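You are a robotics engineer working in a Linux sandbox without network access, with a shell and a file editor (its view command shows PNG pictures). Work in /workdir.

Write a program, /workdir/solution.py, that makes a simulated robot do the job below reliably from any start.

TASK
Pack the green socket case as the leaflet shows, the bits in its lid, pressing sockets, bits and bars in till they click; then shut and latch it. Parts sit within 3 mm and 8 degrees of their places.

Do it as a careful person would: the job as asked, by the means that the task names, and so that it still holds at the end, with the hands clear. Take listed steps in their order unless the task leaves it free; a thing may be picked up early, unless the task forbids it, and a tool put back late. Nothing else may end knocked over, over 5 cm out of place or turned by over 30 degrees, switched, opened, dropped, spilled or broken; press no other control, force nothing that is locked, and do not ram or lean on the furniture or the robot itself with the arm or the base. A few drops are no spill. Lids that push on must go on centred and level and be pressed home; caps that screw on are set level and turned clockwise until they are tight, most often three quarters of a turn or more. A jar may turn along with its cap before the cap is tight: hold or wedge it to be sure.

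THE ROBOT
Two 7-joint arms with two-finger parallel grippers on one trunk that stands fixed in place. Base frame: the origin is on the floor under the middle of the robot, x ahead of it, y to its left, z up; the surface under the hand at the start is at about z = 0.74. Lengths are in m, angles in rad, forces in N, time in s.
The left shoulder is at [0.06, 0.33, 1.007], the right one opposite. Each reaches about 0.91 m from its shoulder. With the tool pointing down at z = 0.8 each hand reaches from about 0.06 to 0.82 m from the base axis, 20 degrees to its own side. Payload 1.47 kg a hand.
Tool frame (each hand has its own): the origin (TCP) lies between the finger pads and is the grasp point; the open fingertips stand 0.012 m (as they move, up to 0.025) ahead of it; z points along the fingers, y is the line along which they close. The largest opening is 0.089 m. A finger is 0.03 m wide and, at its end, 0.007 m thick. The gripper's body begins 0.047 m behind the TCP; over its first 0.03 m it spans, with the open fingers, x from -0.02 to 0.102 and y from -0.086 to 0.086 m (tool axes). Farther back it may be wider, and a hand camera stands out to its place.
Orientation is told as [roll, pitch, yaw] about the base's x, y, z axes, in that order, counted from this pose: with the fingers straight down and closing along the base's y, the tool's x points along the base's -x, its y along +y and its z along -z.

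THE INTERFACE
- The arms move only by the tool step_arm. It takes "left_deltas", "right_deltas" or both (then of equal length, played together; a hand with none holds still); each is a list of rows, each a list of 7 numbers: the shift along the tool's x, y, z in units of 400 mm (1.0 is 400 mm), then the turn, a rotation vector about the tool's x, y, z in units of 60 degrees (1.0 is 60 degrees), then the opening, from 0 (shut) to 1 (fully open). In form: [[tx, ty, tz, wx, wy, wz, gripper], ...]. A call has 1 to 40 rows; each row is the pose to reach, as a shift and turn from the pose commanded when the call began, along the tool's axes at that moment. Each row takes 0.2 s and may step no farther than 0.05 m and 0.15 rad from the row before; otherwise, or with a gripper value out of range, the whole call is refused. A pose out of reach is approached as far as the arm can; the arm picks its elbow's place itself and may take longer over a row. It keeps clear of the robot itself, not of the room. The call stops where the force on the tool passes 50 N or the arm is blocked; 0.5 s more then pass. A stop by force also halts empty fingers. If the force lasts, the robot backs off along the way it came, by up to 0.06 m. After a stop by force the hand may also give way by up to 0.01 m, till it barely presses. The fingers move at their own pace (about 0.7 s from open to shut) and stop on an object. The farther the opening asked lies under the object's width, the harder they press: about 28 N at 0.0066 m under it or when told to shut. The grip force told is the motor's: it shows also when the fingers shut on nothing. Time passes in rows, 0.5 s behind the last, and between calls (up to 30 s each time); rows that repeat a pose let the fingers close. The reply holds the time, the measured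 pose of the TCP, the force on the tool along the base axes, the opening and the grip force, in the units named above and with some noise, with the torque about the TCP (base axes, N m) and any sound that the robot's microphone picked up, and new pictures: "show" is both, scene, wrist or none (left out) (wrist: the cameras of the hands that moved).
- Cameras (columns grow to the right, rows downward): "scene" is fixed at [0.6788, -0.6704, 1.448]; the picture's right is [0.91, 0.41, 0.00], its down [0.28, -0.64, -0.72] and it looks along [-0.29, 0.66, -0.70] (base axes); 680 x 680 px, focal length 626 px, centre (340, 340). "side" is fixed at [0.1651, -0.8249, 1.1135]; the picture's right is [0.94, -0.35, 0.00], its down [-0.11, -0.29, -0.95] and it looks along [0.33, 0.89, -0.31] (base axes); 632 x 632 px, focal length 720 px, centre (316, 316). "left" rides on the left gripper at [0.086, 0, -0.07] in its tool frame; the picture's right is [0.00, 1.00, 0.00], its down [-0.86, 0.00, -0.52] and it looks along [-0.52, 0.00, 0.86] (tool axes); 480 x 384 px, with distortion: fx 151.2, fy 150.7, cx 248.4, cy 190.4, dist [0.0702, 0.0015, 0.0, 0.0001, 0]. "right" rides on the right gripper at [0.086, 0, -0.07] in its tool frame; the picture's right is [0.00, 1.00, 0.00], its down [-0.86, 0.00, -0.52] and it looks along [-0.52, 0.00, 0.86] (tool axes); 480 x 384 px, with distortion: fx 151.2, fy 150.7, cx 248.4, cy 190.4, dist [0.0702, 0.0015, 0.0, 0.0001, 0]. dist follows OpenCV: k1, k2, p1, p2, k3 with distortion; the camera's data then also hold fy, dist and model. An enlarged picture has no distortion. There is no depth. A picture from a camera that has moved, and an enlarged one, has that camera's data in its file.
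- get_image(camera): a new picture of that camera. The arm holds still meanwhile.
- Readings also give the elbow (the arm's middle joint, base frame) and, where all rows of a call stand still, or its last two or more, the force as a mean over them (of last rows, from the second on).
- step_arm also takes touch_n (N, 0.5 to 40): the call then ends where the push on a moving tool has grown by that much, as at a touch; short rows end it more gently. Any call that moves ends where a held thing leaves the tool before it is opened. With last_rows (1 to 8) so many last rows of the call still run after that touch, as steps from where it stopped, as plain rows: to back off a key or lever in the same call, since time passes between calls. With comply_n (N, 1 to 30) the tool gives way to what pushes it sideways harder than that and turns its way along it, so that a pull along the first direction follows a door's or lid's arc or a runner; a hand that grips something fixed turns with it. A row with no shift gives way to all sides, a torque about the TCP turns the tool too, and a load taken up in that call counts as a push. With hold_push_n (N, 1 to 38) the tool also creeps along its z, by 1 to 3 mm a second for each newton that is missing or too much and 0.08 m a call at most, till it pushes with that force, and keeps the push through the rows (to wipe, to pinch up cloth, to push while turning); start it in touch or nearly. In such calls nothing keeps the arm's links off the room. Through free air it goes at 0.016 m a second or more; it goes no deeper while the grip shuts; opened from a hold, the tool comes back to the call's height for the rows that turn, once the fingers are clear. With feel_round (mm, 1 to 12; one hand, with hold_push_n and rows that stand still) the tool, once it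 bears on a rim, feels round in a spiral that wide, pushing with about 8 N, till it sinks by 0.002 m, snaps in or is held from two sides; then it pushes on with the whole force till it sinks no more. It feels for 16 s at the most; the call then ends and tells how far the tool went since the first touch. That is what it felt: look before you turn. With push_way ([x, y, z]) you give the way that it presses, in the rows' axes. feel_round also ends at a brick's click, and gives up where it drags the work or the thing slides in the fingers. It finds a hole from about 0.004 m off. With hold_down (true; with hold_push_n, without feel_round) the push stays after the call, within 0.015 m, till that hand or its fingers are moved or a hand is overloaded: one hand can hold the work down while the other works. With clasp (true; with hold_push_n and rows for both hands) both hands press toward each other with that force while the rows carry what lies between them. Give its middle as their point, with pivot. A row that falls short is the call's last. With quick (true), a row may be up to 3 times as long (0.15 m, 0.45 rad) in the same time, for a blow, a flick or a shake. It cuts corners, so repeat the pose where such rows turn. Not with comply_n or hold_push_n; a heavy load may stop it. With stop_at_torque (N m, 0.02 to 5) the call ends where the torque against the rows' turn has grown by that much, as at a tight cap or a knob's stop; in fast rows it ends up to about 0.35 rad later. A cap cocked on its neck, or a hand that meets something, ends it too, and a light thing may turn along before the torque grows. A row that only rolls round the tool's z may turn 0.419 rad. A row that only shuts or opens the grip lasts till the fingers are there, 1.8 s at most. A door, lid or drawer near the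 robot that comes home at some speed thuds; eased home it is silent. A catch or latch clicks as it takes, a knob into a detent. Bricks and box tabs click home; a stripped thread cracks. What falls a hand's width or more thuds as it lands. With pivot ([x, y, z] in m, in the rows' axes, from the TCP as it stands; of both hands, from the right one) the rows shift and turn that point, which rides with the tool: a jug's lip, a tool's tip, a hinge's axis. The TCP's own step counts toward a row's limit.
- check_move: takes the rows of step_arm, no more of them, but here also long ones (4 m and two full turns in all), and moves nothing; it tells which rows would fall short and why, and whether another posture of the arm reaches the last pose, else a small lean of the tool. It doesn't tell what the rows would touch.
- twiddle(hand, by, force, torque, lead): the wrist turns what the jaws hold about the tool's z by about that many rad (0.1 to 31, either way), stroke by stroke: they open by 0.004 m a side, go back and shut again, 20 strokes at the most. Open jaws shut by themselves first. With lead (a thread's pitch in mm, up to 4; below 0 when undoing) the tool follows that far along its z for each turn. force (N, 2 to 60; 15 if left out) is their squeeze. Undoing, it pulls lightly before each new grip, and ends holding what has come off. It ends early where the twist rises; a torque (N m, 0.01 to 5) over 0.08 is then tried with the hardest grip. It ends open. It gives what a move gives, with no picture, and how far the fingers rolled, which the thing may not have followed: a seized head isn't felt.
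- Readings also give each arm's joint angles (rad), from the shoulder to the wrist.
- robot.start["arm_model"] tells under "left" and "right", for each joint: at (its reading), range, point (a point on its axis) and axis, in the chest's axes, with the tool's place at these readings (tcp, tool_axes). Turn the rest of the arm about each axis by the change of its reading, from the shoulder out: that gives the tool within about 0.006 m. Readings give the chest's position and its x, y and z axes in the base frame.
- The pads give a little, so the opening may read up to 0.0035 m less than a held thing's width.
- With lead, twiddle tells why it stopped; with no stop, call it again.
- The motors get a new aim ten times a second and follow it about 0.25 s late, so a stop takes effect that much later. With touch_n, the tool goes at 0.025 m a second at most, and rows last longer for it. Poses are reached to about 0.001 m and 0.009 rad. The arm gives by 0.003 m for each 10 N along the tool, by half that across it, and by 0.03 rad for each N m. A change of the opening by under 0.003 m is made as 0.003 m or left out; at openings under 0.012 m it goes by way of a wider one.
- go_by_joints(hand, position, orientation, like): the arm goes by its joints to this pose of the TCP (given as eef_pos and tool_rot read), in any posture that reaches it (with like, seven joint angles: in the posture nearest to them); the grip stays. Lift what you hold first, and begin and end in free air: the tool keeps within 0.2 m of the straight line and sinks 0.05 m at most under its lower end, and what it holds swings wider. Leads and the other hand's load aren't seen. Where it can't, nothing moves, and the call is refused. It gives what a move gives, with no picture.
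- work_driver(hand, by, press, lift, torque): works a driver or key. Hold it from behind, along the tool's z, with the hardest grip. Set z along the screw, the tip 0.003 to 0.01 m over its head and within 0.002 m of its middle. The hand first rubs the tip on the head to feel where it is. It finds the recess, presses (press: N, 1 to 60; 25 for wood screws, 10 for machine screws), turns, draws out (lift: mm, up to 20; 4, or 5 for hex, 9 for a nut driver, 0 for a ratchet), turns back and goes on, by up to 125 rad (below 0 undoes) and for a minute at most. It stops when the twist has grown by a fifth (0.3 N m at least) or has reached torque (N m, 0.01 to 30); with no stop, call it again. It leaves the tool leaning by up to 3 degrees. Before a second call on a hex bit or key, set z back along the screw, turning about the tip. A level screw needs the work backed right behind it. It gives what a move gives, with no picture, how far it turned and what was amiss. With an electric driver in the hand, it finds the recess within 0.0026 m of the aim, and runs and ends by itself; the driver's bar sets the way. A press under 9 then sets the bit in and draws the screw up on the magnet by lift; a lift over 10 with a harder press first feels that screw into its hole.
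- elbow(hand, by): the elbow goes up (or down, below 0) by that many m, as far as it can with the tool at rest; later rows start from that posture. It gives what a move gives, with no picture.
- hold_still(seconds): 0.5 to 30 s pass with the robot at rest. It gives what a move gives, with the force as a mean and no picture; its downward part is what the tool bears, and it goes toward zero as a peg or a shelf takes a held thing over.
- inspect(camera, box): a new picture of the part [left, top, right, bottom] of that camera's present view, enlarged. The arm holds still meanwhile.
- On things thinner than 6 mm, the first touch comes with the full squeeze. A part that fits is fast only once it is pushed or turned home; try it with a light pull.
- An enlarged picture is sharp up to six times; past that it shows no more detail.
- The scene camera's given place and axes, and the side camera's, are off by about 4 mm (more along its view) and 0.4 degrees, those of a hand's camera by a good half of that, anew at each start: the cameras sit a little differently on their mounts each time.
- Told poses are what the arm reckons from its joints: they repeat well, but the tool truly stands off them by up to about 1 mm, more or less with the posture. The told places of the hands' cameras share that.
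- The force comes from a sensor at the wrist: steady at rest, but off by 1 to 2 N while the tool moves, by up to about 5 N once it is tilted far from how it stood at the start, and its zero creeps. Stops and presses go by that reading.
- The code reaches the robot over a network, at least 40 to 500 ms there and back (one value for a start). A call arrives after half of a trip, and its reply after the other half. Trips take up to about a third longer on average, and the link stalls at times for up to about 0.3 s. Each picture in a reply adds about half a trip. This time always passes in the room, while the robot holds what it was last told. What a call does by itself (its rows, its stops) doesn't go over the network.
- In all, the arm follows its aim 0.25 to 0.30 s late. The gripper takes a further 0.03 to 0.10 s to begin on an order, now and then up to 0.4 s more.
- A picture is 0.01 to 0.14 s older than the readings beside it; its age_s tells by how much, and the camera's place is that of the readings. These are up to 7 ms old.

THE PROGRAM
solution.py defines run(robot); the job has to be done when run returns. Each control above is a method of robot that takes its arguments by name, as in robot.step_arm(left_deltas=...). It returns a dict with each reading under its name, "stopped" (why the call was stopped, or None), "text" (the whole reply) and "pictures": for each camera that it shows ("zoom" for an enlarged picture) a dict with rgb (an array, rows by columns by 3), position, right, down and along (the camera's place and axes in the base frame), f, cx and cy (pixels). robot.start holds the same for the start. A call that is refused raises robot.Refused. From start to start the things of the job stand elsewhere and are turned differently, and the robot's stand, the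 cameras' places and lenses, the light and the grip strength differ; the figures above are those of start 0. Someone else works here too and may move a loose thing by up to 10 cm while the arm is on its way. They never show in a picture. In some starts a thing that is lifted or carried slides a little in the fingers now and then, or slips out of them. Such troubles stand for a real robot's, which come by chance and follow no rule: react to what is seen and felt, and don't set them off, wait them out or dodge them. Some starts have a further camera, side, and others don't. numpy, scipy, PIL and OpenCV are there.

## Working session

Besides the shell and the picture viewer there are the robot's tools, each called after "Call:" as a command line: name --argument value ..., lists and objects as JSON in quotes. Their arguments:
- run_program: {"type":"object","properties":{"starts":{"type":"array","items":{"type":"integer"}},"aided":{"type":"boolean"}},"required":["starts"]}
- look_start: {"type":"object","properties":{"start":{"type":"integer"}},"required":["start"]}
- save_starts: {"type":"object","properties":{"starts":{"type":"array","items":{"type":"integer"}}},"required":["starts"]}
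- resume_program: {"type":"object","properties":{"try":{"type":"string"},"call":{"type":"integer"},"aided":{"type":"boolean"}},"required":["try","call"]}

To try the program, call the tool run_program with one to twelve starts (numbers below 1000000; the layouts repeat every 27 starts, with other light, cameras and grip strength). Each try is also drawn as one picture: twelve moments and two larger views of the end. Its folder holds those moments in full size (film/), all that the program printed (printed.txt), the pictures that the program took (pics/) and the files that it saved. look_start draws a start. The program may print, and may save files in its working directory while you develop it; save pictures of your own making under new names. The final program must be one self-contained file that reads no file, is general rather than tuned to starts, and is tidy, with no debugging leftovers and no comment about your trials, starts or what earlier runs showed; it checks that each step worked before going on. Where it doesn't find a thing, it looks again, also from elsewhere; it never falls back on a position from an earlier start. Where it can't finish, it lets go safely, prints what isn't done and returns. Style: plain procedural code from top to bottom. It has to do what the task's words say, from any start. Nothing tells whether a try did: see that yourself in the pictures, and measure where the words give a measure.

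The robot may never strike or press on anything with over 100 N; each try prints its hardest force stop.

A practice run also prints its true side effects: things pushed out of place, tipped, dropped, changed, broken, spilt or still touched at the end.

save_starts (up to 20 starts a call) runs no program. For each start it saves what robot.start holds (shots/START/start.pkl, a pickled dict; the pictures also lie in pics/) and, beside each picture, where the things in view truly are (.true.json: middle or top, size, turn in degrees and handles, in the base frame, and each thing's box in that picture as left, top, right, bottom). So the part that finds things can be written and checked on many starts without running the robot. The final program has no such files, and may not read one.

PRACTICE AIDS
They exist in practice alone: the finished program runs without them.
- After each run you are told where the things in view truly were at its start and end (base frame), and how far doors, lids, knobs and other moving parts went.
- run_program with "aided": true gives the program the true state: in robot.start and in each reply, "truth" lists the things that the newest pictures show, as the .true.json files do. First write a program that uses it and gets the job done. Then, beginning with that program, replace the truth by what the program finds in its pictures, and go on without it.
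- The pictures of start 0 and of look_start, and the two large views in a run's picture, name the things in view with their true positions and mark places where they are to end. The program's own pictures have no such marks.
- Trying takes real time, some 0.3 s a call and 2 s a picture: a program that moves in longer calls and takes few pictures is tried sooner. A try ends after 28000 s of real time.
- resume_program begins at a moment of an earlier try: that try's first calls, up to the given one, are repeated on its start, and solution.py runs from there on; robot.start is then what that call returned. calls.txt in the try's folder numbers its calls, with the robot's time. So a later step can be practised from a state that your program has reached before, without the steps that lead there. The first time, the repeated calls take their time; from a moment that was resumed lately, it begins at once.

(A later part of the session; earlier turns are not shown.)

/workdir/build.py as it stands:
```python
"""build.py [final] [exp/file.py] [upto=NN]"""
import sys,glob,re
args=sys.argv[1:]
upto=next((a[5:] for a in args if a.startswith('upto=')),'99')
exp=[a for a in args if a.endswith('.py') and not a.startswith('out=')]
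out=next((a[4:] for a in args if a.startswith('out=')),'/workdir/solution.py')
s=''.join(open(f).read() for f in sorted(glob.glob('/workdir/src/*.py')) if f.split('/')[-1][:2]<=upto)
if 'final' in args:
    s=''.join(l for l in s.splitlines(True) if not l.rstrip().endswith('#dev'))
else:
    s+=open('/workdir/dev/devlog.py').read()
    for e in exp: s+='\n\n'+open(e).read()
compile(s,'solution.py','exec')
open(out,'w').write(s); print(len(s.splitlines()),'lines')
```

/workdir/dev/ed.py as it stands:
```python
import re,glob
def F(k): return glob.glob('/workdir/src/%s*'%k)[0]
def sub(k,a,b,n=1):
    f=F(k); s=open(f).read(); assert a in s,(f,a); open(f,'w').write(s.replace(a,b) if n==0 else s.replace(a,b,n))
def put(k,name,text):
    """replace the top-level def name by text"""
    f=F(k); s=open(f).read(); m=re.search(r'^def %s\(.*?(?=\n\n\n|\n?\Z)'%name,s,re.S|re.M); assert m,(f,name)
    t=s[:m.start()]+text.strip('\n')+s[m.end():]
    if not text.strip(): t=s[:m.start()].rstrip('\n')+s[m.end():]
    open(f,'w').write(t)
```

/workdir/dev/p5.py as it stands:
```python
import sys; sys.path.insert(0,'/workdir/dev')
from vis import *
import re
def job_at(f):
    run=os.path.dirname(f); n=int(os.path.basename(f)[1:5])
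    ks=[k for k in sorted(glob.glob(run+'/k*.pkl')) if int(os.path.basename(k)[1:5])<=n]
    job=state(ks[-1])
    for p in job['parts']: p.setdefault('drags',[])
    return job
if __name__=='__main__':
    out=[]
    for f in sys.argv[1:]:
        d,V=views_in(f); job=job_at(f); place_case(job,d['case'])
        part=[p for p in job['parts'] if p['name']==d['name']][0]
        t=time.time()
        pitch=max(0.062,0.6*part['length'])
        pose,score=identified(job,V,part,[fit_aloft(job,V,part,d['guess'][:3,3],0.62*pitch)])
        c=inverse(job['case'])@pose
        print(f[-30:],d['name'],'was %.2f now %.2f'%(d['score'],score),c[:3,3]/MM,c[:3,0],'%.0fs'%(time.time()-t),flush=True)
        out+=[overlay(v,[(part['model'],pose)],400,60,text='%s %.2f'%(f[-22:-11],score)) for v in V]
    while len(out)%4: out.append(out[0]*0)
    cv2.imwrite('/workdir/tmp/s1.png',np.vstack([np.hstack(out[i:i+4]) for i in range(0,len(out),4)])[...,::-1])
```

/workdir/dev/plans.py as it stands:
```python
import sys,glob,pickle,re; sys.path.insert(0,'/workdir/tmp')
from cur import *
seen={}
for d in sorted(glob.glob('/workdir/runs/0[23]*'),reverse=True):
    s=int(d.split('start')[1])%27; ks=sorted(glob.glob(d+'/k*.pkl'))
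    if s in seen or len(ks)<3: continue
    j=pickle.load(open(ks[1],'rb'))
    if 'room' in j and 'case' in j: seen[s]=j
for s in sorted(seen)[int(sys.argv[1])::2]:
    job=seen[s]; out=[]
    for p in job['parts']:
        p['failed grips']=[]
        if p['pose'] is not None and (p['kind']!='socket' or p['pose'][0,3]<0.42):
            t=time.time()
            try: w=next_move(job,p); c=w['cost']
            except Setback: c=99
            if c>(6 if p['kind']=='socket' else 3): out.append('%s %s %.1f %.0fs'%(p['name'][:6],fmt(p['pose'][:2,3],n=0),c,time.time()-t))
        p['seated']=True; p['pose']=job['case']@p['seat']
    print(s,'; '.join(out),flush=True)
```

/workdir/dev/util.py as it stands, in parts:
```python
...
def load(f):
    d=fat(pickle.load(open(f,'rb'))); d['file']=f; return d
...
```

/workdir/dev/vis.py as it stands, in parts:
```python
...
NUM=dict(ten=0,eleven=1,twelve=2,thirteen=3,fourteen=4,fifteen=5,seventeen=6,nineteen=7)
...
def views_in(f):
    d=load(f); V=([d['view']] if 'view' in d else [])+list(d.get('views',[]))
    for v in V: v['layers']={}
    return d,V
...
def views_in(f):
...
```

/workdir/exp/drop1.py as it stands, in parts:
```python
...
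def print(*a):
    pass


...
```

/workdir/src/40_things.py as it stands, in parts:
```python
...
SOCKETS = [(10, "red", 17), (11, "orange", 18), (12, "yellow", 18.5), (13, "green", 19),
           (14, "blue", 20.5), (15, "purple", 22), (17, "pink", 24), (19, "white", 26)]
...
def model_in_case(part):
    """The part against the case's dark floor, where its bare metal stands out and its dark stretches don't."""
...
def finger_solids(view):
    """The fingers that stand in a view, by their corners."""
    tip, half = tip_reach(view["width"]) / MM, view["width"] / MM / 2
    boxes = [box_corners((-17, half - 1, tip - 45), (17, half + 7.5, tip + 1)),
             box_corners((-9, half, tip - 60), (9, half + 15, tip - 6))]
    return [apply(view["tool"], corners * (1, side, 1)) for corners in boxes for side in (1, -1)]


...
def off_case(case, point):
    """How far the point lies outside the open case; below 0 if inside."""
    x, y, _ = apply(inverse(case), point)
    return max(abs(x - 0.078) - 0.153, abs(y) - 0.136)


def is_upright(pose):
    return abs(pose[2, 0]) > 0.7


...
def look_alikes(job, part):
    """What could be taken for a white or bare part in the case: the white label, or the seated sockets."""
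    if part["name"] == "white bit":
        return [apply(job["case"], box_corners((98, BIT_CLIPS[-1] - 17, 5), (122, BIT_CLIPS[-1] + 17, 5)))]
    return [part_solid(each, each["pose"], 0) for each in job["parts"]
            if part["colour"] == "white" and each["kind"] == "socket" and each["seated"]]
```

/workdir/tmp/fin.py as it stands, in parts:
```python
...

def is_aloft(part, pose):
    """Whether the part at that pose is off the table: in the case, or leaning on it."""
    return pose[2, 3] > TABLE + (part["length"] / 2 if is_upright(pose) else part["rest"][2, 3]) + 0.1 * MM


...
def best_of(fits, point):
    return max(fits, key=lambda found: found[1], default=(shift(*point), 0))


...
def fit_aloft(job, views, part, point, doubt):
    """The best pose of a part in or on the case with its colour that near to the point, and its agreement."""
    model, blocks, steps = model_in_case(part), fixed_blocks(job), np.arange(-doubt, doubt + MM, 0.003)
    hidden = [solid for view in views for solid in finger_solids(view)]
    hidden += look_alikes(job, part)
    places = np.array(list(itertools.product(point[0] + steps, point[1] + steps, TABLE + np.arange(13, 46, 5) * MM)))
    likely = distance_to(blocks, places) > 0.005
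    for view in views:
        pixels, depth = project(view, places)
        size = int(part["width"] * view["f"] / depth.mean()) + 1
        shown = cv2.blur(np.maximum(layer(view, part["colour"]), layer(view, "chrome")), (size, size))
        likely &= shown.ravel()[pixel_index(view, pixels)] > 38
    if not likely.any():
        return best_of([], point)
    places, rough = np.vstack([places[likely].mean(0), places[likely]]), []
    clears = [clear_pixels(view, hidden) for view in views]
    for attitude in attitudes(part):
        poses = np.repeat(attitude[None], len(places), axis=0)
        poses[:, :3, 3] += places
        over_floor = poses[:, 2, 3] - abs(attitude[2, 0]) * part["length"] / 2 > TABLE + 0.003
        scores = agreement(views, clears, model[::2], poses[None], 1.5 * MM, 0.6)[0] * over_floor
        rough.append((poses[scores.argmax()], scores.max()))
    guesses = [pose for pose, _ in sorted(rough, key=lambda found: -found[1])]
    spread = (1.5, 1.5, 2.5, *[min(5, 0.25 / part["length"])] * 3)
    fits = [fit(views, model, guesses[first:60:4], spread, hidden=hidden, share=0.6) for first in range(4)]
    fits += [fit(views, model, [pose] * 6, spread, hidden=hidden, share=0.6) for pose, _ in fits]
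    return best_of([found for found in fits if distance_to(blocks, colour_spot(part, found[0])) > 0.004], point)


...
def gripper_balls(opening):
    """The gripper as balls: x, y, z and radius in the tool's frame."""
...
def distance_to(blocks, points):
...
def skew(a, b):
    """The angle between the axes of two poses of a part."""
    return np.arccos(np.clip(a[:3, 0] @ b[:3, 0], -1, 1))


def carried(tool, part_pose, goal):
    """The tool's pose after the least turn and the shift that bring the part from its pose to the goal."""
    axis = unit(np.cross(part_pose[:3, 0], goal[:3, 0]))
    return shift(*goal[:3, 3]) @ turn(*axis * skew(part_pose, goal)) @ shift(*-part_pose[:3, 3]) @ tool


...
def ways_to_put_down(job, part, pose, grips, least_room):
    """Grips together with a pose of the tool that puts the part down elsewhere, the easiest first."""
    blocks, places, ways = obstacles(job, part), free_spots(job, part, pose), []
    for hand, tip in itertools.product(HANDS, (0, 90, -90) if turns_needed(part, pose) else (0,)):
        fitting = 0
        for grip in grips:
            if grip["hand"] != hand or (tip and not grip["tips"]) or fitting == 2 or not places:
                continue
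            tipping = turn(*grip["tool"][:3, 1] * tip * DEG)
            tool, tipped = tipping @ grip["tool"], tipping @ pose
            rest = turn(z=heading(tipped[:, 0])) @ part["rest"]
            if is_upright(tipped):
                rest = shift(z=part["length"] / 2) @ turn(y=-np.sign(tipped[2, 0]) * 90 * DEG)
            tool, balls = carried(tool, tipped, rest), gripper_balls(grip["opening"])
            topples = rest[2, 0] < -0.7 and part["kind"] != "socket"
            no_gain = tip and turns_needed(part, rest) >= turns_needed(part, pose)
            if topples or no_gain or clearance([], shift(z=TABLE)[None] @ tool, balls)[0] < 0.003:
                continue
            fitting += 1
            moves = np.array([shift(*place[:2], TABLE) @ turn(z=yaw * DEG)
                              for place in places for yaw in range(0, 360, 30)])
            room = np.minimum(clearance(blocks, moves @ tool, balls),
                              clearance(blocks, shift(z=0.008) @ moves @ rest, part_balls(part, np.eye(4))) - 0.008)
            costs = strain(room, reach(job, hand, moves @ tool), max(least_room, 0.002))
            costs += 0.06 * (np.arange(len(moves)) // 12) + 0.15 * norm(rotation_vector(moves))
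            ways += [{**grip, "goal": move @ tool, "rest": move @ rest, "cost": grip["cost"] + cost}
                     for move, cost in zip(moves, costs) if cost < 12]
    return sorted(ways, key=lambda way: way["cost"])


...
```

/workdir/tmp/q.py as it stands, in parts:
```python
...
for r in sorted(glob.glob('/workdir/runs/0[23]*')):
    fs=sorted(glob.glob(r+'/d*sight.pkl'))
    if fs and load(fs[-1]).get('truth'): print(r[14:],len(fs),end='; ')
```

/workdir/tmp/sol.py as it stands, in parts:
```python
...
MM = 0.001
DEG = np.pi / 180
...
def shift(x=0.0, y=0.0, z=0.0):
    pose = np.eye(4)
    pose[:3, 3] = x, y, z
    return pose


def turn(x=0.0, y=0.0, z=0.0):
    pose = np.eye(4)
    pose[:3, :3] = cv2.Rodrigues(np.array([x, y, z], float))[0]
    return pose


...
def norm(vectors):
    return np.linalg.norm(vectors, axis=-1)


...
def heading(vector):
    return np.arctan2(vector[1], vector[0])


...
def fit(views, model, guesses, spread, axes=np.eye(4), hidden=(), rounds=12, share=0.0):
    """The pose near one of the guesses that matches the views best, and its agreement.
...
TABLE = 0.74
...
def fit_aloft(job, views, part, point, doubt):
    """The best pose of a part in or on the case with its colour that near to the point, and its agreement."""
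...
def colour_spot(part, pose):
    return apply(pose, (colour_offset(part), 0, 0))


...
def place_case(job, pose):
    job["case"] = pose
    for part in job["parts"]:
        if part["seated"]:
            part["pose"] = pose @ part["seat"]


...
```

```bash
cd /workdir && cat > dev/p4.py <<'EOF'
import sys; sys.path.insert(0,'/workdir/dev')
from p5 import *
W={v:k for k,v in NUM.items()}
fs=[]; seen=[]
for r in sorted(glob.glob('/workdir/runs/029*')+glob.glob('/workdir/runs/031*')):
    for f in sorted(glob.glob(r+'/d*sight.pkl')):
        d=pickle.load(open(f,'rb'))
        if not d.get('truth') or not d['views'] or 'case' not in d or off_case(d['case'],d['pose'][:3,3])>-.005: continue
        n=d['name']; key=W[[s[0] for s in SOCKETS].index(int(n[:2]))]+' ' if 'socket' in n else n.split()[0]+' '
        T=[t for k,t in d['truth'].items() if k.startswith(key) and (('bit' in k)==('bit' in n))and 'case' not in k]
        if not T or norm(T[0]['centre']-d['pose'][:3,3])>.012: continue
        c=np.array(T[0]['centre'])
        if any(norm(c-s)<.0005 for s in seen): continue
        seen.append(c); fs.append((f,c))
for f,c in fs[int(sys.argv[1])::2]:
    d,V=views_in(f); job=job_at(f); place_case(job,d['case']); part=[p for p in job['parts'] if p['name']==d['name']][0]; part['seated']=False
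    pose,score=fit_aloft(job,V,part,colour_spot(part,d['pose']),0.006)
    hid=[s for v in V for s in finger_solids(v)]+look_alikes(job,part)
    rest=shift(z=part['length']/2)@turn(y=-np.sign(pose[2,0])*90*DEG) if is_upright(pose) else turn(z=heading(pose[:,0]))@part['rest']
    p2,s2=fit(V,model_in_case(part),[shift(*pose[:2,3],TABLE+.005)@rest]*6,(1.5,1.5,0,0,0,4),hidden=hid,share=.6)
    print(f[23:-10],d['name'][:8],'z %.1f'%((c[2]-TABLE)/MM),'free %.2f'%score,np.round((pose[:3,3]-c)/MM,1),'sl %.2f'%pose[2,0],'| rest %.2f'%s2,np.round((p2[:3,3]-c)/MM,1),flush=True)
EOF
(timeout 500 python3 dev/p4.py 0 > tmp/a0.txt 2>&1 & sleep 3; timeout 500 python3 dev/p4.py 1 > tmp/a1.txt 2>&1; wait); cat tmp/a0.txt tmp/a1.txt | sort | sed 's/  */ /g' | head -45
```

```text
189/d0125 10 mm so z 28.0 free 0.80 [ 0.1 -1. 0. ] sl 0.99 | rest 0.54 [-2.5 -1.8 -8. ]
189/d0461 12 mm so z 27.0 free 0.75 [ 0.4 -0.9 -0. ] sl 1.00 | rest 0.65 [-0.2 -0.6 -7. ]
189/d0641 13 mm so z 36.0 free 0.73 [ 0.2 -0.3 -1. ] sl 0.06 | rest 0.38 [ 0.1 -3.7 -21.5]
189/d0774 14 mm so z 27.0 free 0.71 [-2.8 0.7 1.3] sl 0.97 | rest 0.66 [-0. -0.9 -7. ]
189/d0904 15 mm so z 28.0 free 0.76 [ 0.9 2.4 -0.1] sl 0.99 | rest 0.63 [ 0.9 2.3 -8. ]
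189/d1085 17 mm so z 27.0 free 0.73 [-3. -0.2 -4. ] sl 0.98 | rest 0.59 [-1.4 1.9 -7. ]
189/d1255 19 mm so z 18.0 free 0.74 [-0.5 0.1 0.1] sl 0.01 | rest 0.73 [-0.5 0.1 0. ]
189/d1977 red bit z 14.0 free 0.67 [ 0.1 -1.7 -0.5] sl -0.03 | rest 0.66 [-0.1 -1.6 -0.4]
189/d1997 red bit z 14.0 free 0.72 [ 0.4 0.4 -0.3] sl -0.05 | rest 0.70 [ 0.3 0.5 -0.4]
189/d2157 orange b z 14.0 free 0.71 [-0.1 -0.4 -0.5] sl -0.02 | rest 0.69 [-0.2 -0.4 -0.4]
189/d2190 orange b z 14.0 free 0.74 [ 0.1 0. -0.8] sl -0.03 | rest 0.71 [ 0.1 0. -0.4]
189/d2295 yellow b z 17.0 free 0.68 [-1.8 -0.4 0.7] sl -0.12 | rest 0.62 [-1.8 -0.5 -3.4]
189/d2402 green bi z 14.0 free 0.64 [-0.3 0. 2.3] sl 0.05 | rest 0.63 [-0.5 0.5 -0.4]
189/d2935 purple b z 14.0 free 0.67 [1.5 0.3 1.2] sl 0.07 | rest 0.65 [ 1.1 0.3 -0.4]
190/d0126 10 mm so z 14.0 free 0.76 [-0.4 -0.9 -0.3] sl 0.00 | rest 0.75 [-0.6 -0.9 -0.5]
190/d0275 11 mm so z 14.0 free 0.71 [ 0.7 0.8 -0.3] sl 0.02 | rest 0.70 [0.9 0.7 0. ]
190/d0290 11 mm so z 14.0 free 0.72 [-0.4 -0.2 -0.3] sl -0.05 | rest 0.71 [-0.4 -0. 0. ]
190/d0310 11 mm so z 14.0 free 0.72 [-0.4 -0.5 -0.3] sl -0.01 | rest 0.71 [-0.4 -0.5 0. ]
190/d0338 11 mm so z 14.0 free 0.67 [ 1.3 -1.2 -1.7] sl -0.03 | rest 0.61 [ 0.4 -0.6 0. ]
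190/d0606 12 mm so z 27.0 free 0.74 [-0.2 0.2 -0.9] sl 1.00 | rest 0.65 [ 0.2 -0.6 -7. ]
190/d0688 12 mm so z 27.0 free 0.65 [ 0.5 0.9 -2.5] sl 0.87 | rest 0.58 [ 4.2 0.8 -7. ]
190/d0861 13 mm so z 15.0 free 0.49 [ 0. -6.6 1.7] sl -0.99 | rest 0.51 [-0.5 -6.4 5. ]
190/d1010 13 mm so z 14.0 free 0.61 [-0.4 0. -0.2] sl -0.01 | rest 0.60 [-0.5 0. 0.5]
190/d1053 13 mm so z 14.0 free 0.57 [-0.1 1. 3.4] sl -0.04 | rest 0.52 [0.5 0.7 0.5]
190/d1246 14 mm so z 22.0 free 0.73 [-0.5 0.7 -1.6] sl -0.66 | rest 0.41 [-3.7 1.7 -6.8]
190/d1400 15 mm so z 27.0 free 0.71 [ 0.6 0.9 -0.6] sl 1.00 | rest 0.67 [-0. 0.2 -7. ]
190/d1689 17 mm so z 17.0 free 0.70 [-0.4 0.2 -0.1] sl -0.00 | rest 0.69 [-0.4 0.2 0. ]
190/d1832 19 mm so z 20.0 free 0.74 [-0.6 1. 0.1] sl -1.00 | rest 0.70 [0.1 0. 0. ]
190/d3714 yellow b z 18.0 free 0.64 [-1.7 0.8 -0.9] sl 0.11 | rest 0.54 [-2.3 0.8 -4.4]
190/d3958 green bi z 17.0 free 0.60 [-1. 0.3 1.3] sl 0.00 | rest 0.57 [-1.4 -0.7 -3.4]
190/d4130 blue bit z 14.0 free 0.61 [-1.5 1.1 4.7] sl 0.20 | rest 0.61 [-0.8 -0.9 -0.4]
190/d4619 purple b z 17.0 free 0.61 [ 0.9 2.3 -2.2] sl -0.02 | rest 0.61 [ 0.8 2.9 -3.4]
193/d0120 10 mm so z 13.0 free 0.73 [ 2.2 -1.5 -2.9] sl -0.02 | rest 0.62 [ 1.8 -1.7 0.5]
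193/d0141 10 mm so z 13.0 free 0.77 [ 1.7 -0. 0.7] sl 0.01 | rest 0.73 [ 1.9 -0. 0.5]
193/d0167 10 mm so z 14.0 free 0.78 [-1. 2. -2.6] sl 0.02 | rest 0.72 [-0.8 1.7 -0.5]
193/d0195 10 mm so z 13.0 free 0.76 [-0.4 1.3 -2. ] sl 0.01 | rest 0.67 [-0.5 1.2 0.5]
193/d0225 10 mm so z 13.0 free 0.76 [-0.1 1.7 -3.4] sl 0.00 | rest 0.65 [-0.3 1.1 0.5]
193/d0255 10 mm so z 13.0 free 0.74 [-0.9 1.4 -1.6] sl 0.04 | rest 0.67 [-0.7 1.1 0.5]
193/d0507 11 mm so z 14.0 free 0.69 [ 2.1 -0.8 1.9] sl 0.04 | rest 0.68 [ 2.2 -1. 0. ]
193/d0526 11 mm so z 14.0 free 0.69 [ 0.8 -0.5 -4. ] sl -0.03 | rest 0.57 [-1.3 0.8 0. ]
193/d0675 12 mm so z 14.0 free 0.61 [-0.3 1.2 -2.3] sl -0.02 | rest 0.55 [-0.5 1.4 0.2]
193/d0843 13 mm so z 20.0 free 0.80 [-1.7 2.3 -2.1] sl 1.00 | rest 0.71 [-0.4 2. 0. ]
193/d1129 14 mm so z 23.0 free 0.59 [ 1.6 -2.3 0.1] sl 0.73 | rest 0.41 [ 0.9 -1.3 -3. ]
193/d1205 14 mm so z 23.0 free 0.72 [ 0.1 1.8 -2.4] sl 0.69 | rest 0.38 [-3.3 -2.6 -7.8]
193/d1233 14 mm so z 26.0 free 0.63 [ 0.2 0.6 -1.9] sl 0.88 | rest 0.50 [-6.2 -0.2 -6. ]
```

```bash
cd /workdir && cat > tmp/e.py <<'EOF'
import sys; sys.path.insert(0,'/workdir/dev')
from ed import *
put('40','is_aloft','''def at_rest(part, pose):
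    """How the part stands or lies over the origin of a level surface when it is set down from that pose."""
    if is_upright(pose):
        return shift(z=part["length"] / 2) @ turn(y=-np.sign(pose[2, 0]) * 90 * DEG)
    return turn(z=heading(pose[:, 0])) @ part["rest"]


def is_aloft(part, pose):
    """Whether the part at that pose is off the table: in the case, or leaning on it."""
    return pose[2, 3] > TABLE + at_rest(part, pose)[2, 3] + 0.1 * MM
''')
sub('60','''            tool, tipped = tipping @ grip["tool"], tipping @ pose
            rest = turn(z=heading(tipped[:, 0])) @ part["rest"]
            if is_upright(tipped):
                rest = shift(z=part["length"] / 2) @ turn(y=-np.sign(tipped[2, 0]) * 90 * DEG)
            tool, balls = carried(tool, tipped, rest), gripper_balls(grip["opening"])
''','''            rest = at_rest(part, tipping @ pose)
            tool, balls = carried(tipping @ grip["tool"], tipping @ pose, rest), gripper_balls(grip["opening"])
''')
sub('45','''    return best_of([found for found in fits if distance_to(blocks, colour_spot(part, found[0])) > 0.004], point)
''','''    pose, score = best_of([found for found in fits if distance_to(blocks, colour_spot(part, found[0])) > 0.004], point)
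    on_floor = shift(*pose[:2, 3], TABLE + 0.005) @ at_rest(part, pose)
    if off_case(job["case"], pose[:3, 3]) < -0.01 and pose[2, 3] < on_floor[2, 3] + MM and skew(pose, on_floor) < 0.2:
        pose = fit(views, model, [on_floor] * 6, np.multiply(spread, (1, 1, 0, 0, 0, 1)), hidden=hidden, share=0.6)[0]
    return pose, score
''')
EOF
python3 tmp/e.py; python3 build.py final out=tmp/fin.py && timeout 120 python3 dev/check.py /workdir/tmp/fin.py all | tail; python3 build.py out=tmp/cur.py; sed -i "s/p\['failed grips'\]=\[\]/p['failed grips']=[]; p['drags']=[]/" dev/plans.py; cd tmp; (timeout 500 python3 ../dev/plans.py 0 > a0.txt 2>&1 & timeout 500 python3 ../dev/plans.py 1 > a1.txt 2>&1; wait); cat a0.txt a1.txt | sort -n | cut -c1-230
```

```text
2407 lines
long []
checked
2514 lines
                                                                                             ~~~~~~~~~^^^^^^
                                                                                             ~~~~~~~~~^^^^^^
    if c>(6 if p['kind']=='socket' else 3): out.append('%s %s %.1f %.0fs'%(p['name'][:6],fmt(p['pose'][:2,3],n=0),c,time.time()-t))
    if c>(6 if p['kind']=='socket' else 3): out.append('%s %s %.1f %.0fs'%(p['name'][:6],fmt(p['pose'][:2,3],n=0),c,time.time()-t))
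  File "/workdir/tmp/../dev/plans.py", line 17, in <module>
  File "/workdir/tmp/../dev/plans.py", line 17, in <module>
0 11 mm  (394 302) 6.4 1s; long b (682 310) 3.5 0s; red bi (436 -342) 3.4 0s
Traceback (most recent call last):
Traceback (most recent call last):
TypeError: 'NoneType' object is not subscriptable
TypeError: 'NoneType' object is not subscriptable
1 white  (670 -142) 4.0 0s
2 
3 ratche (679 -173) 5.0 0s; green  (536 -287) 3.1 0s
4 red bi (458 -292) 3.5 1s; orange (619 -166) 4.7 0s
5 ratche (584 -295) 4.9 0s
6 ratche (687 -485) 5.0 0s
7 
8 
10 red bi (379 -337) 3.4 0s; orange (674 -117) 3.8 0s; yellow (580 -195) 3.2 1s; green  (573 -287) 3.1 0s
12 12 mm  (367 229) 6.9 2s; 13 mm  (317 265) 6.1 0s; white  (358 -381) 3.0 0s
14 red bi (548 -347) 4.0 1s
16 
```

```bash
cd /workdir && grep -c "no way to take" runs/03[0234]*/log.txt | grep -v ":0"; sed -i "s/t=time.time()\$/t=time.time(); P=p['pose']/; s/fmt(p\['pose'\]\[:2,3\]/fmt(P[:2,3]/" dev/plans.py; cd tmp; (timeout 500 python3 ../dev/plans.py 0 > a0.txt 2>&1 & timeout 500 python3 ../dev/plans.py 1 > a1.txt 2>&1; wait); cat a0.txt a1.txt | sort -n | grep -E "99.0| [7-9]\.[0-9] | [12][0-9]\.[0-9] |rror" | cut -c1-230
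```

```text
9 long b (751 45) 99.0 0s; orange (456 -288) 3.5 1s
18 red bi (506 -464) 4.0 2s; white  (381 -168) 99.0 180s
```

```bash
cd /workdir && python3 build.py && timeout 100 python3 dev/check.py && rm -rf src_036 && cp -r src src_036
```

```text
2514 lines
checked
```

Call:
run_program --starts '[300,301,302,303,304,305,306,307,308,309]'

```text
start 300: the simulator could not run this start; take another

start 301: the simulator could not run this start; take another

start 302: the simulator could not run this start; take another

start 303: the simulator could not run this start; take another

start 304: the simulator could not run this start; take another

start 305: the simulator could not run this start; take another

start 306: the simulator could not run this start; take another

start 307: the simulator could not run this start; take another

start 308: the simulator could not run this start; take another

start 309: the simulator could not run this start; take another
```

```bash
cd /workdir; ls -d runs/036* 2>/dev/null; python3 -m py_compile solution.py && echo compiles; ls -la solution.py; df -h /workdir /tmp | tail -2; free -m
```

```text
compiles
-rw-r--r-- 1 agent agent 124789 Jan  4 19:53 solution.py
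/dev/vda        252G   13G   69G  16% /
/dev/vda        252G   13G   69G  16% /
               total        used        free      shared  buff/cache   available
Mem:            3984         370        3411          13         460        3614
Swap:              0           0           0
```

Call:
run_program --starts '[310]'

```text
start 310: the program ran to its end; ended at 5465 s after 3864 calls; force stops 1, the hardest at 50 N; side effects: none; picture: runs/037_start310/film.png
truly, at the start (base frame, m): green socket case middle [0.464, -0.053, 0.753], turned -101.0 degrees; large ratchet middle [0.621, -0.325, 0.753], turned -97.0 degrees; ten millimetre socket middle [0.724, 0.172, 0.748], turned 142.0 degrees; eleven millimetre socket middle [0.589, 0.234, 0.749], turned 120.0 degrees; twelve millimetre socket middle [0.639, 0.206, 0.749], turned 158.0 degrees; thirteen millimetre socket middle [0.589, 0.285, 0.75], turned 80.0 degrees; fourteen millimetre socket middle [0.327, -0.123, 0.75], turned 36.0 degrees; fifteen millimetre socket middle [0.533, 0.144, 0.751], turned -79.0 degrees; seventeen millimetre socket middle [0.335, 0.043, 0.752], turned -80.0 degrees; nineteen millimetre socket middle [0.521, 0.275, 0.755], turned 21.0 degrees; red bit socket middle [0.746, -0.15, 0.749], turned 134.0 degrees; orange bit socket middle [0.386, -0.47, 0.749], turned 79.0 degrees; yellow bit socket middle [0.543, -0.427, 0.749], turned -58.0 degrees; green bit socket middle [0.44, -0.312, 0.749], turned 174.0 degrees; blue bit socket middle [0.38, -0.373, 0.749], turned -41.0 degrees; purple bit socket middle [0.505, -0.336, 0.749], turned 84.0 degrees
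truly, at the end (base frame, m): green socket case middle [0.462, -0.053, 0.753], turned -100.0 degrees; large ratchet middle [0.417, -0.051, 0.759], turned -101.0 degrees; ten millimetre socket middle [0.53, 0.046, 0.761], turned -95.0 degrees; eleven millimetre socket middle [0.525, 0.017, 0.76], turned -83.0 degrees; twelve millimetre socket middle [0.519, -0.013, 0.76], turned -16.0 degrees; thirteen millimetre socket middle [0.513, -0.044, 0.76], turned -97.0 degrees; fourteen millimetre socket middle [0.508, -0.074, 0.76], turned -109.0 degrees; fifteen millimetre socket middle [0.502, -0.105, 0.76], turned 66.0 degrees; seventeen millimetre socket middle [0.496, -0.136, 0.76], turned 104.0 degrees; nineteen millimetre socket middle [0.491, -0.167, 0.76], turned 25.0 degrees; red bit socket middle [0.762, -0.179, 0.749], turned -41.0 degrees; orange bit socket middle [0.63, -0.013, 0.757], turned 79.0 degrees; yellow bit socket middle [0.624, -0.047, 0.757], turned 81.0 degrees; green bit socket middle [0.617, -0.082, 0.757], turned 80.0 degrees; blue bit socket middle [0.611, -0.116, 0.757], turned 80.0 degrees; purple bit socket middle [0.605, -0.151, 0.757], turned 80.0 degrees
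Setback with the 15 mm socket: it has slipped out of the fingers
Setback with the 15 mm socket: the 15 mm socket has not gone home
Setback with the 15 mm socket: the fingers met something over the 15 mm socket
Setback with the 15 mm socket: the 15 mm socket has slid in the fingers
Setback with the 17 mm socket: the fingers did not close on the 17 mm socket
Setback with the red bit: it has slipped out of the fingers
Setback with the red bit: the red bit is not where it was
Setback with the red bit: the red bit is not where it was
Setback with the red bit: the red bit is not where it was
Setback with the red bit: there is no way to take the red bit
Setback with the red bit: the red bit is not in view
Setback with the red bit: the red bit is not where it was
Setback with the red bit: the red bit is not where it was
Setback with the red bit: the red bit is not where it was
Setback with the red bit: the red bit is not where it was
Setback with the red bit: the red bit is not where it was
Setback with the red bit: the red bit is not where it was
Setback with the red bit: the red bit is not in view
Setback with the red bit: the red bit is not in view
Setback with the red bit: there is no way to take the red bit
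Setback with the red bit: the red bit is not where it was
Setback with the red bit: the red bit is not where it was
Setback with the red bit: the red bit is not in view
Setback with the red bit: the red bit is not where it was
Setback with the red bit: the red bit is not where it was
Setback with the red bit: the red bit is not in view
Not done: the case is still open, and these are not packed: red bit
```

```bash
cd /workdir && cat dev/kk.sh; grep -n "red bit" runs/037_start310/log.txt | grep -v "match\|search" | head -40 | cut -c1-170
```

```text
# kk.sh RUN FROM TO [pattern] [max] : key lines with call numbers
python3 - "$@" <<'PY'
import sys,re
run,a,b=sys.argv[1],int(sys.argv[2]),int(sys.argv[3]); pat=sys.argv[4] if len(sys.argv)>4 else '.'; mx=int(sys.argv[5]) if len(sys.argv)>5 else 60
call=0;n=0
for l in open('/workdir/runs/%s/log.txt'%run):
    m=re.search(r' #(\d+) t',l)
    if m: call=int(m.group(1)); continue
    if a<=call<=b and re.search(pat,l) and n<mx:
        n+=1; print(call,re.sub(r'(?<=\d)\.\d(?=[ )])','',l[7:].strip()).replace(' mm socket','').replace(' deg','').replace(' close','')[:130])
PY
903:[1061] --- move red bit left (-0 45) cost 4.6 room 6.0 open 62/50 (632.0 128.0 748.6)
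908:[1067] sight red bit (3.2 6.5 16.4) 90.0 deg 0.72
909:[1069] --- move red bit right (0 -35) cost 4.3 room 5.6 open 19/7 (632.0 128.0 748.6)
913:[1075] sight red bit (-1.2 -6.1 -16.4) 90.0 deg 0.65
914:[1076] --- move red bit left (-0 45) cost 4.6 room 6.0 open 62/50 (632.0 128.0 748.6)
918:[1082] sight red bit (-2.3 1.5 0.0) 0.4 deg 0.70
956:[1131] sight red bit (-0.5 0.1 0.0) 1.6 deg 0.42 close (313.1 -68.3 8.6) (0.47 0.88 0.00)
957:[1131] !!!!! the red bit is not where it was
990:[1175] sight red bit (-0.1 -0.5 0.0) 0.3 deg 0.40 close (313.5 -68.3 8.6) (0.50 0.87 0.00)
991:[1175] !!!!! the red bit is not where it was
1120:[1372] --- move red bit right (0 -35) cost 7.5 room 1.5 open 29/17 (600.0 -288.0 748.6)
1129:[1383] sight red bit (1.5 -0.5 -7.8) 101.0 deg 0.00 close (244.8 -142.8 43.2) (0.98 0.19 0.00)
1130:[1383] !!!!! the red bit is not where it was
1263:[1578] sight red bit (-13.1 -12.1 0.0) 179.8 deg 0.46 close (304.8 -83.3 8.6) (-0.50 -0.87 0.00)
1264:[1610] !!!!! there is no way to take the red bit
1295:[1668] survey (465.7 -55.2 740.0) ['red bit']
1396:[1837] !!!!! the red bit is not in view
1427:[1880] survey (465.7 -55.1 740.0) ['red bit']
1528:[2029] --- move red bit right (0 -35) cost 4.6 room 6.0 open 19/7 (552.0 144.0 748.6)
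1537:[2038] sight red bit (1.4 -0.4 -7.9) 100.3 deg 0.00 close (47.8 -14.8 39.5) (0.98 0.19 0.00)
1538:[2038] !!!!! the red bit is not where it was
1778:[2324] sight red bit (-12.5 -11.9 0.0) 177.4 deg 0.44 close (305.6 -82.9 8.6) (-0.47 -0.88 0.00)
1779:[2324] !!!!! the red bit is not where it was
1806:[2365] sight red bit (-0.5 0.4 0.0) 0.8 deg 0.44 close (312.8 -67.9 8.6) (0.48 0.88 0.00)
1807:[2365] !!!!! the red bit is not where it was
1930:[2556] --- move red bit right (0 -35) cost 5.7 room 5.7 open 29/17 (600.0 -288.0 748.6)
1938:[2565] sight red bit (-0.7 -12.3 -30.2) 20.8 deg 0.46 close (237.1 -149.0 22.2) (-0.37 0.37 0.85)
1942:[2578] --- move red bit right (-0 -35) cost 15.2 room 2.5 open 12/7 (632.0 128.0 765.0)
1946:[2587] sight red bit (2.3 -3.5 -6.8) 107.0 deg 0.00
1953:[2599] sight red bit (2.3 -3.5 -6.8) 107.0 deg 0.00 close (240.0 -152.0 15.4) (0.98 0.19 0.00)
1954:[2599] !!!!! the red bit is not where it was
2081:[2787] sight red bit (-13.1 -11.6 0.0) 177.6 deg 0.41 close (304.5 -82.9 8.6) (-0.54 -0.84 0.00)
2082:[2787] !!!!! the red bit is not where it was
2108:[2825] survey (465.5 -55.5 740.0) ['red bit']
2208:[2981] --- move red bit right (0 -35) cost 7.4 room 3.8 open 29/17 (600.0 -288.0 748.6)
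2217:[2993] sight red bit (1.5 -1.6 -7.7) 101.2 deg 0.00 close (243.8 -142.5 47.9) (0.98 0.19 0.00)
2218:[2993] !!!!! the red bit is not where it was
2244:[3035] survey (465.6 -55.0 740.0) ['red bit']
2344:[3186] !!!!! the red bit is not in view
2370:[3227] survey (465.4 -54.9 740.0) ['red bit']
```

View /workdir/runs/037_start310/film.png

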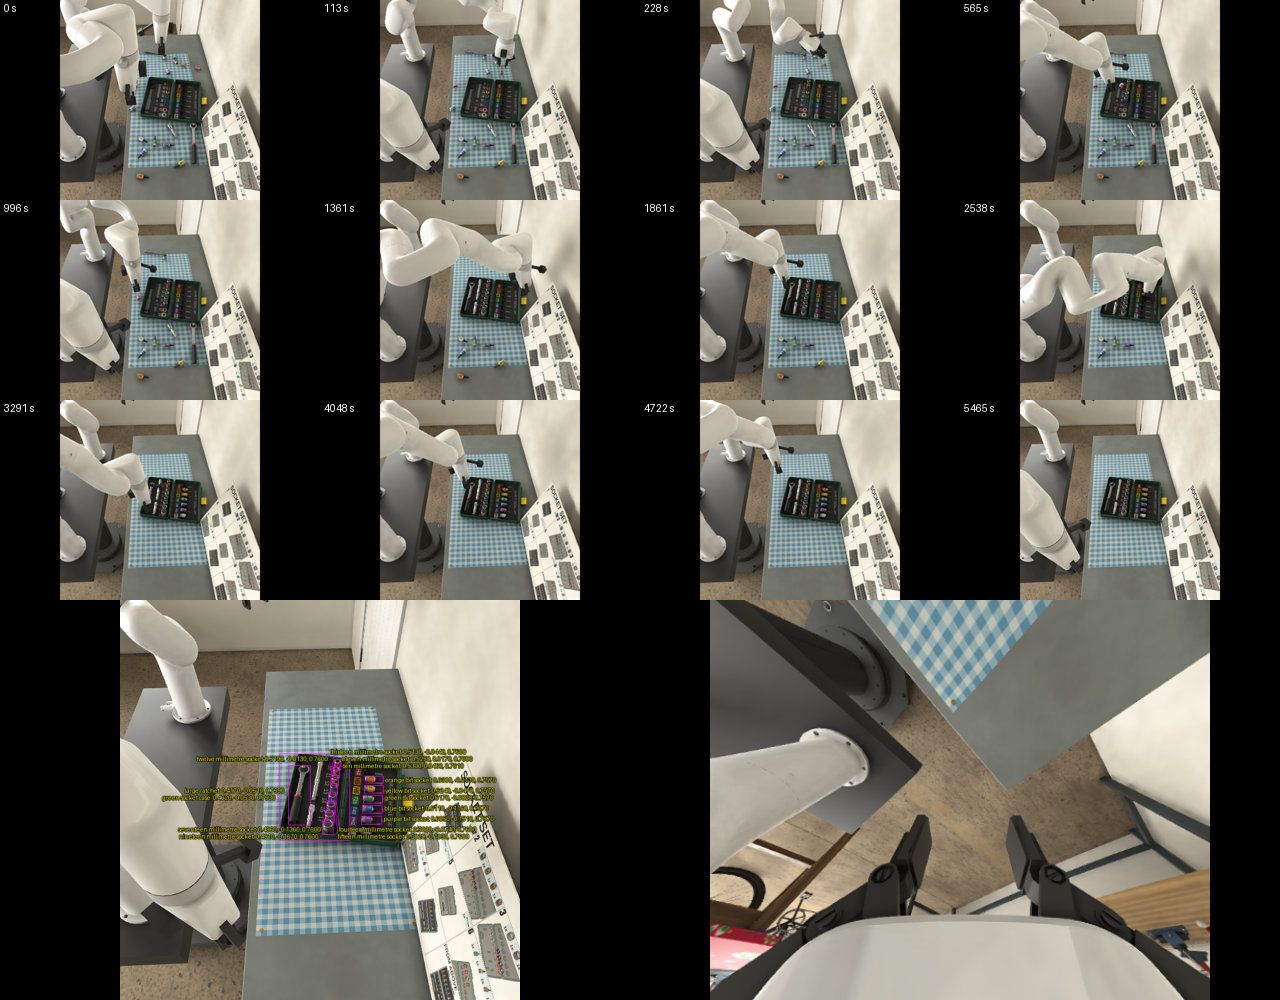

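```bash
cd /workdir && sed -n 900,928p runs/037_start310/log.txt | sed 's/ q (.*) M/ M/' | cut -c1-170; for d in runs/0[23]*; do s=${d##*start}; if [ $((s%27)) = 13 ] && [ -f $d/log.txt ]; then echo $d; grep "red bit" $d/log.txt | grep -v "match\|search" | head -4 | cut -c1-150; fi; done
```

```text
[1060] top at (-0.1)
[1061]    #871 t1268 r n3 (432.8 32.0 834.6) (-101 0 -0) err (-0.1 -0.4 -0.4) F (0.3 0.2 -0.4) w 0.0/0.0 g22 M (0.01 0.03 0.00)  stops so far: 1, the hardest at 50 N
[1061] ===== ratchet clicked True
[1061] --- move red bit left (-0 45) cost 4.6 room 6.0 open 62/50 (632.0 128.0 748.6)
[1062]    #872 t1269 r n1 (432.3 32.3 865.3) (-101 0 -0) err (-0.6 -0.1 0.3) F (0.3 0.0 -0.1) w 0.0/0.0 g23 M (0.05 0.05 -0.01)  stops so far: 1, the hardest at 50 N
[1063]    #873 t1272 r n0 (299.4 -499.9 1030.1) (-132 0 0) err (-0.6 0.1 0.1) F (0.1 0.0 -0.1) w 0.0/0.0 g23 M (0.04 0.01 0.00)  stops so far: 1, the hardest at 50 N
[1064]    #874 t1272 r n1 (300.1 -499.8 1030.0) (-131 0 0) err (0.1 0.2 0.0) F (0.1 0.0 -0.1) w 0.0/0.0 g22 M (0.03 0.02 0.00)  stops so far: 1, the hardest at 50 N
[1067]    #875 t1279 l n27 (741.5 -146.7 834.3) (132 -0 45) err (0.4 1.1 -0.7) F (0.3 1.4 0.3) w 62.0/62.0 g0 M (-0.10 0.06 -0.09)  stops so far: 1, the hardest at 50 N
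[1067] sight red bit (3.2 6.5 16.4) 90.0 deg 0.72
[1069] --- move red bit right (0 -35) cost 4.3 room 5.6 open 19/7 (632.0 128.0 748.6)
[1070]    #877 t1282 l n1 (742.1 -147.5 865.2) (133 -0 45) err (1.0 0.3 0.2) F (0.3 1.3 0.6) w 62.0/62.0 g0 M (-0.08 0.07 -0.08)  stops so far: 1, the hardest at 50 N
[1072]    #878 t1288 l n27 (299.3 499.9 1030.4) (132 0 0) err (-0.7 -0.1 0.4) F (-0.3 0.7 0.4) w 62.0/62.0 g0 M (-0.08 -0.09 0.02)  stops so far: 1, the hardest at 50 N
[1074]    #879 t1293 r n21 (735.2 -132.4 835.2) (-45 0 -35) err (0.2 -0.2 0.2) F (-0.9 0.1 -0.2) w 18.9/19.0 g0 M (0.01 -0.13 0.03)  stops so far: 1, the hardest at 50 N
[1075] sight red bit (-1.2 -6.1 -16.4) 90.0 deg 0.65
[1076] --- move red bit left (-0 45) cost 4.6 room 6.0 open 62/50 (632.0 128.0 748.6)
[1076]    #881 t1295 r n1 (734.2 -132.4 863.4) (-45 -0 -35) err (-0.8 -0.2 -1.6) F (-0.2 0.2 -1.0) w 18.9/19.0 g0 M (-0.04 -0.05 -0.01)  stops so far: 1, the hardest at 5
[1078]    #882 t1300 r n20 (299.4 -499.9 1030.5) (-132 0 -0) err (-0.6 0.1 0.5) F (0.2 0.1 0.0) w 18.9/19.0 g0 M (0.03 0.02 -0.01)  stops so far: 1, the hardest at 50 N
[1081]    #883 t1307 l n27 (744.4 -146.9 834.6) (135 0 45) err (1.4 0.6 -0.4) F (0.0 1.2 0.4) w 62.0/62.0 g0 M (-0.07 0.05 -0.07)  stops so far: 1, the hardest at 50 N
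[1082] sight red bit (-2.3 1.5 0.0) 0.4 deg 0.70
[1083]    #885 t1309 l n3 (741.9 -145.7 798.2) (135 0 45) err (1.1 0.3 -0.6) F (0.2 1.4 0.2) w 62.0/62.0 g0 M (-0.11 0.06 -0.08)  stops so far: 1, the hardest at 50 N
[1083]    #886 t1310 l n1 (741.9 -145.6 798.1) (135 0 45) err (1.1 0.4 -0.7) F (0.1 1.4 0.3) w 62.0/62.0 g0 M (-0.10 0.06 -0.08)  stops so far: 1, the hardest at 50 N
[1084]    #887 t1311 l n1 (740.8 -145.6 799.2) (135 0 45) err (0.0 0.4 0.4) F (0.1 1.3 0.5) w 62.0/62.0 g0 M (-0.08 0.06 -0.07)  stops so far: 1, the hardest at 50 N
[1085]    #888 t1314 l n11 (740.8 -145.2 769.1) (135 0 45) err (0.0 0.8 0.3) F (-0.1 1.4 0.4) w 62.0/62.0 g0 M (-0.08 0.04 -0.06) {'touch_n': 5} stops so far: 1, the hard
[1086]    #889 t1316 l n1 (741.1 -145.5 769.6) (134 0 45) err (0.3 0.5 0.8) F (0.1 1.5 2.7) w 49.9/0.0 g28 M (-0.13 0.06 -0.05)  stops so far: 1, the hardest at 50 N
[1087]    #890 t1318 l n5 (740.7 -145.5 831.8) (134 -0 45) err (-0.1 0.5 -3.2) F (-0.1 1.5 0.2) w 0.0/0.0 g22 M (-0.11 0.02 -0.07)  stops so far: 1, the hardest at 50 N |
[1087] !!!!! it has slipped out of the fingers
[1088]    #891 t1319 l n1 (740.9 -145.4 835.2) (134 -0 45) err (0.2 0.1 0.2) F (-0.2 1.6 0.3) w 0.0/0.0 g23 M (-0.11 0.01 -0.06)  stops so far: 1, the hardest at 50 N
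[1088]    #892 t1320 r n1 (300.1 -499.4 1030.4) (-132 -0 -0) err (0.1 0.6 0.4) F (0.1 0.1 -0.2) w 18.9/19.0 g0 M (0.01 0.02 -0.02)  stops so far: 1, the hardest at 50 N
[1089]    #893 t1321 l n1 (740.1 -145.8 865.1) (134 -0 45) err (-0.6 -0.3 0.1) F (0.0 1.1 0.9) w 0.0/0.0 g23 M (-0.04 0.05 -0.04)  stops so far: 1, the hardest at 50 N
runs/024_start148
[1295] --- move red bit right (-0 45) cost 4.6 (536.0 144.0 748.6)
[1300] sight red bit (1.5 2.5 0.0) 0.2 deg 0.77
[1313] held red bit (0.4 0.0 -0.4) 0.2 deg 0.76
[1322] --- move red bit left (0 0) cost 0.1 seat
runs/028_start202
runs/029_start202
[6204] --- move red bit left (-0 45) cost 4.6 (632.0 128.0 748.6)
[6209] sight red bit (1.7 0.6 0.0) 0.4 deg 0.75
[6221] held red bit (0.9 0.0 -0.2) 0.4 deg 0.78
[6230] --- move red bit left (0 0) cost 0.1 seat
runs/032_start229
[1401] --- move red bit left (-0 45) cost 4.6 (632.0 128.0 748.6)
[1409] sight red bit (1.5 2.2 0.0) 0.5 deg 0.75
[1420] held red bit (0.7 -0.0 -0.1) 0.2 deg 0.79
[1427] --- move red bit left (0 0) cost 0.1 seat
runs/033_start256
[1514] --- move red bit left (-0 45) cost 4.6 (632.0 128.0 748.6)
[1525] sight red bit (0.7 -0.1 0.0) 0.8 deg 0.68
[1539] held red bit (1.4 0.1 -0.2) 0.3 deg 0.73
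[1547] --- move red bit left (0 0) cost 0.1 seat
runs/034_start283
[1567] --- move red bit left (-0 45) cost 4.6 (632.0 128.0 748.6)
[1576] sight red bit (3.7 2.0 16.4) 90.0 deg 0.75
[1578] --- move red bit right (0 55) cost 4.2 (632.0 128.0 748.6)
[1595] sight red bit (-4.7 -1.0 -16.4) 90.0 deg 0.71 close
runs/037_start310
[1061] --- move red bit left (-0 45) cost 4.6 room 6.0 open 62/50 (632.0 128.0 748.6)
[1067] sight red bit (3.2 6.5 16.4) 90.0 deg 0.72
[1069] --- move red bit right (0 -35) cost 4.3 room 5.6 open 19/7 (632.0 128.0 748.6)
[1075] sight red bit (-1.2 -6.1 -16.4) 90.0 deg 0.65
```

```bash
cd /workdir && cat dev/pick.py; ls runs/037_start310/d0[6-8]*sight.pkl | tail -12 | tr '\n' ' '
```

```text
"""pick.py size RUN:call[,call..] ... : montage of given dumps"""
import sys; sys.path.insert(0,'/workdir/dev')
from vis import *
size=int(sys.argv[1]); M={p['name']:p['model'] for p in leaflet_parts()}; M['case']=case_model(leaflet_parts()); ims=[]
for a in sys.argv[2:]:
    if ':' not in a: continue
    run,cs=a.split(':')
    for c in cs.split(','):
        f=sorted(glob.glob(f'/workdir/runs/*{run}/d{int(c):04d}_*.pkl') or glob.glob(f'/workdir/runs/*{run}/d{int(c)+1:04d}_*.pkl') or glob.glob(f'/workdir/runs/*{run}/d{int(c)+2:04d}_*.pkl'))[-1]; d,V=views_in(f)
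        ims.append(overlay(V[0],[(M[d['name']],d['pose'])],size,pad=60,hidden=d.get('hidden',()),text='%s %s %.2f'%(f.split('/')[-1][1:-4],d['name'][:6],d['score']),crop=d['name']!='case' and 'full' not in sys.argv,lines='lines' in sys.argv))
save('/workdir/tmp/s1.png',mont(ims,min(len(ims),1300//size),size))
runs/037_start310/d0625_sight.pkl runs/037_start310/d0678_sight.pkl runs/037_start310/d0694_sight.pkl runs/037_start310/d0710_sight.pkl runs/037_start310/d0749_sight.pkl runs/037_start310/d0793_sight.pkl runs/037_start310/d0823_sight.pkl runs/037_start310/d0851_sight.pkl runs/037_start310/d0876_sight.pkl runs/037_start310/d0880_sight.pkl runs/037_start310/d0884_sight.pkl 
```

```bash
cd /workdir && ls runs/037_start310/d09*sight.pkl runs/037_start310/d1[01]*sight.pkl | tr '\n' ' '; timeout 100 python3 dev/pick.py 420 037_start310:876,880,884,$(ls runs/037_start310/d09*sight.pkl runs/037_start310/d1[01]*sight.pkl | sed 's/.*\/d0*//; s/_.*//' | head -3 | paste -sd,) full; sed -n 925p runs/037_start310/log.txt | cut -c150-; python3 - <<'EOF'
import pickle,glob
j=pickle.load(open(sorted(glob.glob('/workdir/runs/037_start310/k*.pkl'))[2],'rb')); print(j['room'])
EOF
```

```text
runs/037_start310/d0939_sight.pkl runs/037_start310/d0990_sight.pkl runs/037_start310/d1170_sight.pkl 
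{'cloth': (array([ 0.322, -0.43 ,  0.74 ]), array([0.674, 0.33 , 0.74 ])), 'wall': np.float64(0.7940000000000005), 'leaflet': (np.float64(0.6760000000000004), np.float64(-0.21999999999999953))}
```

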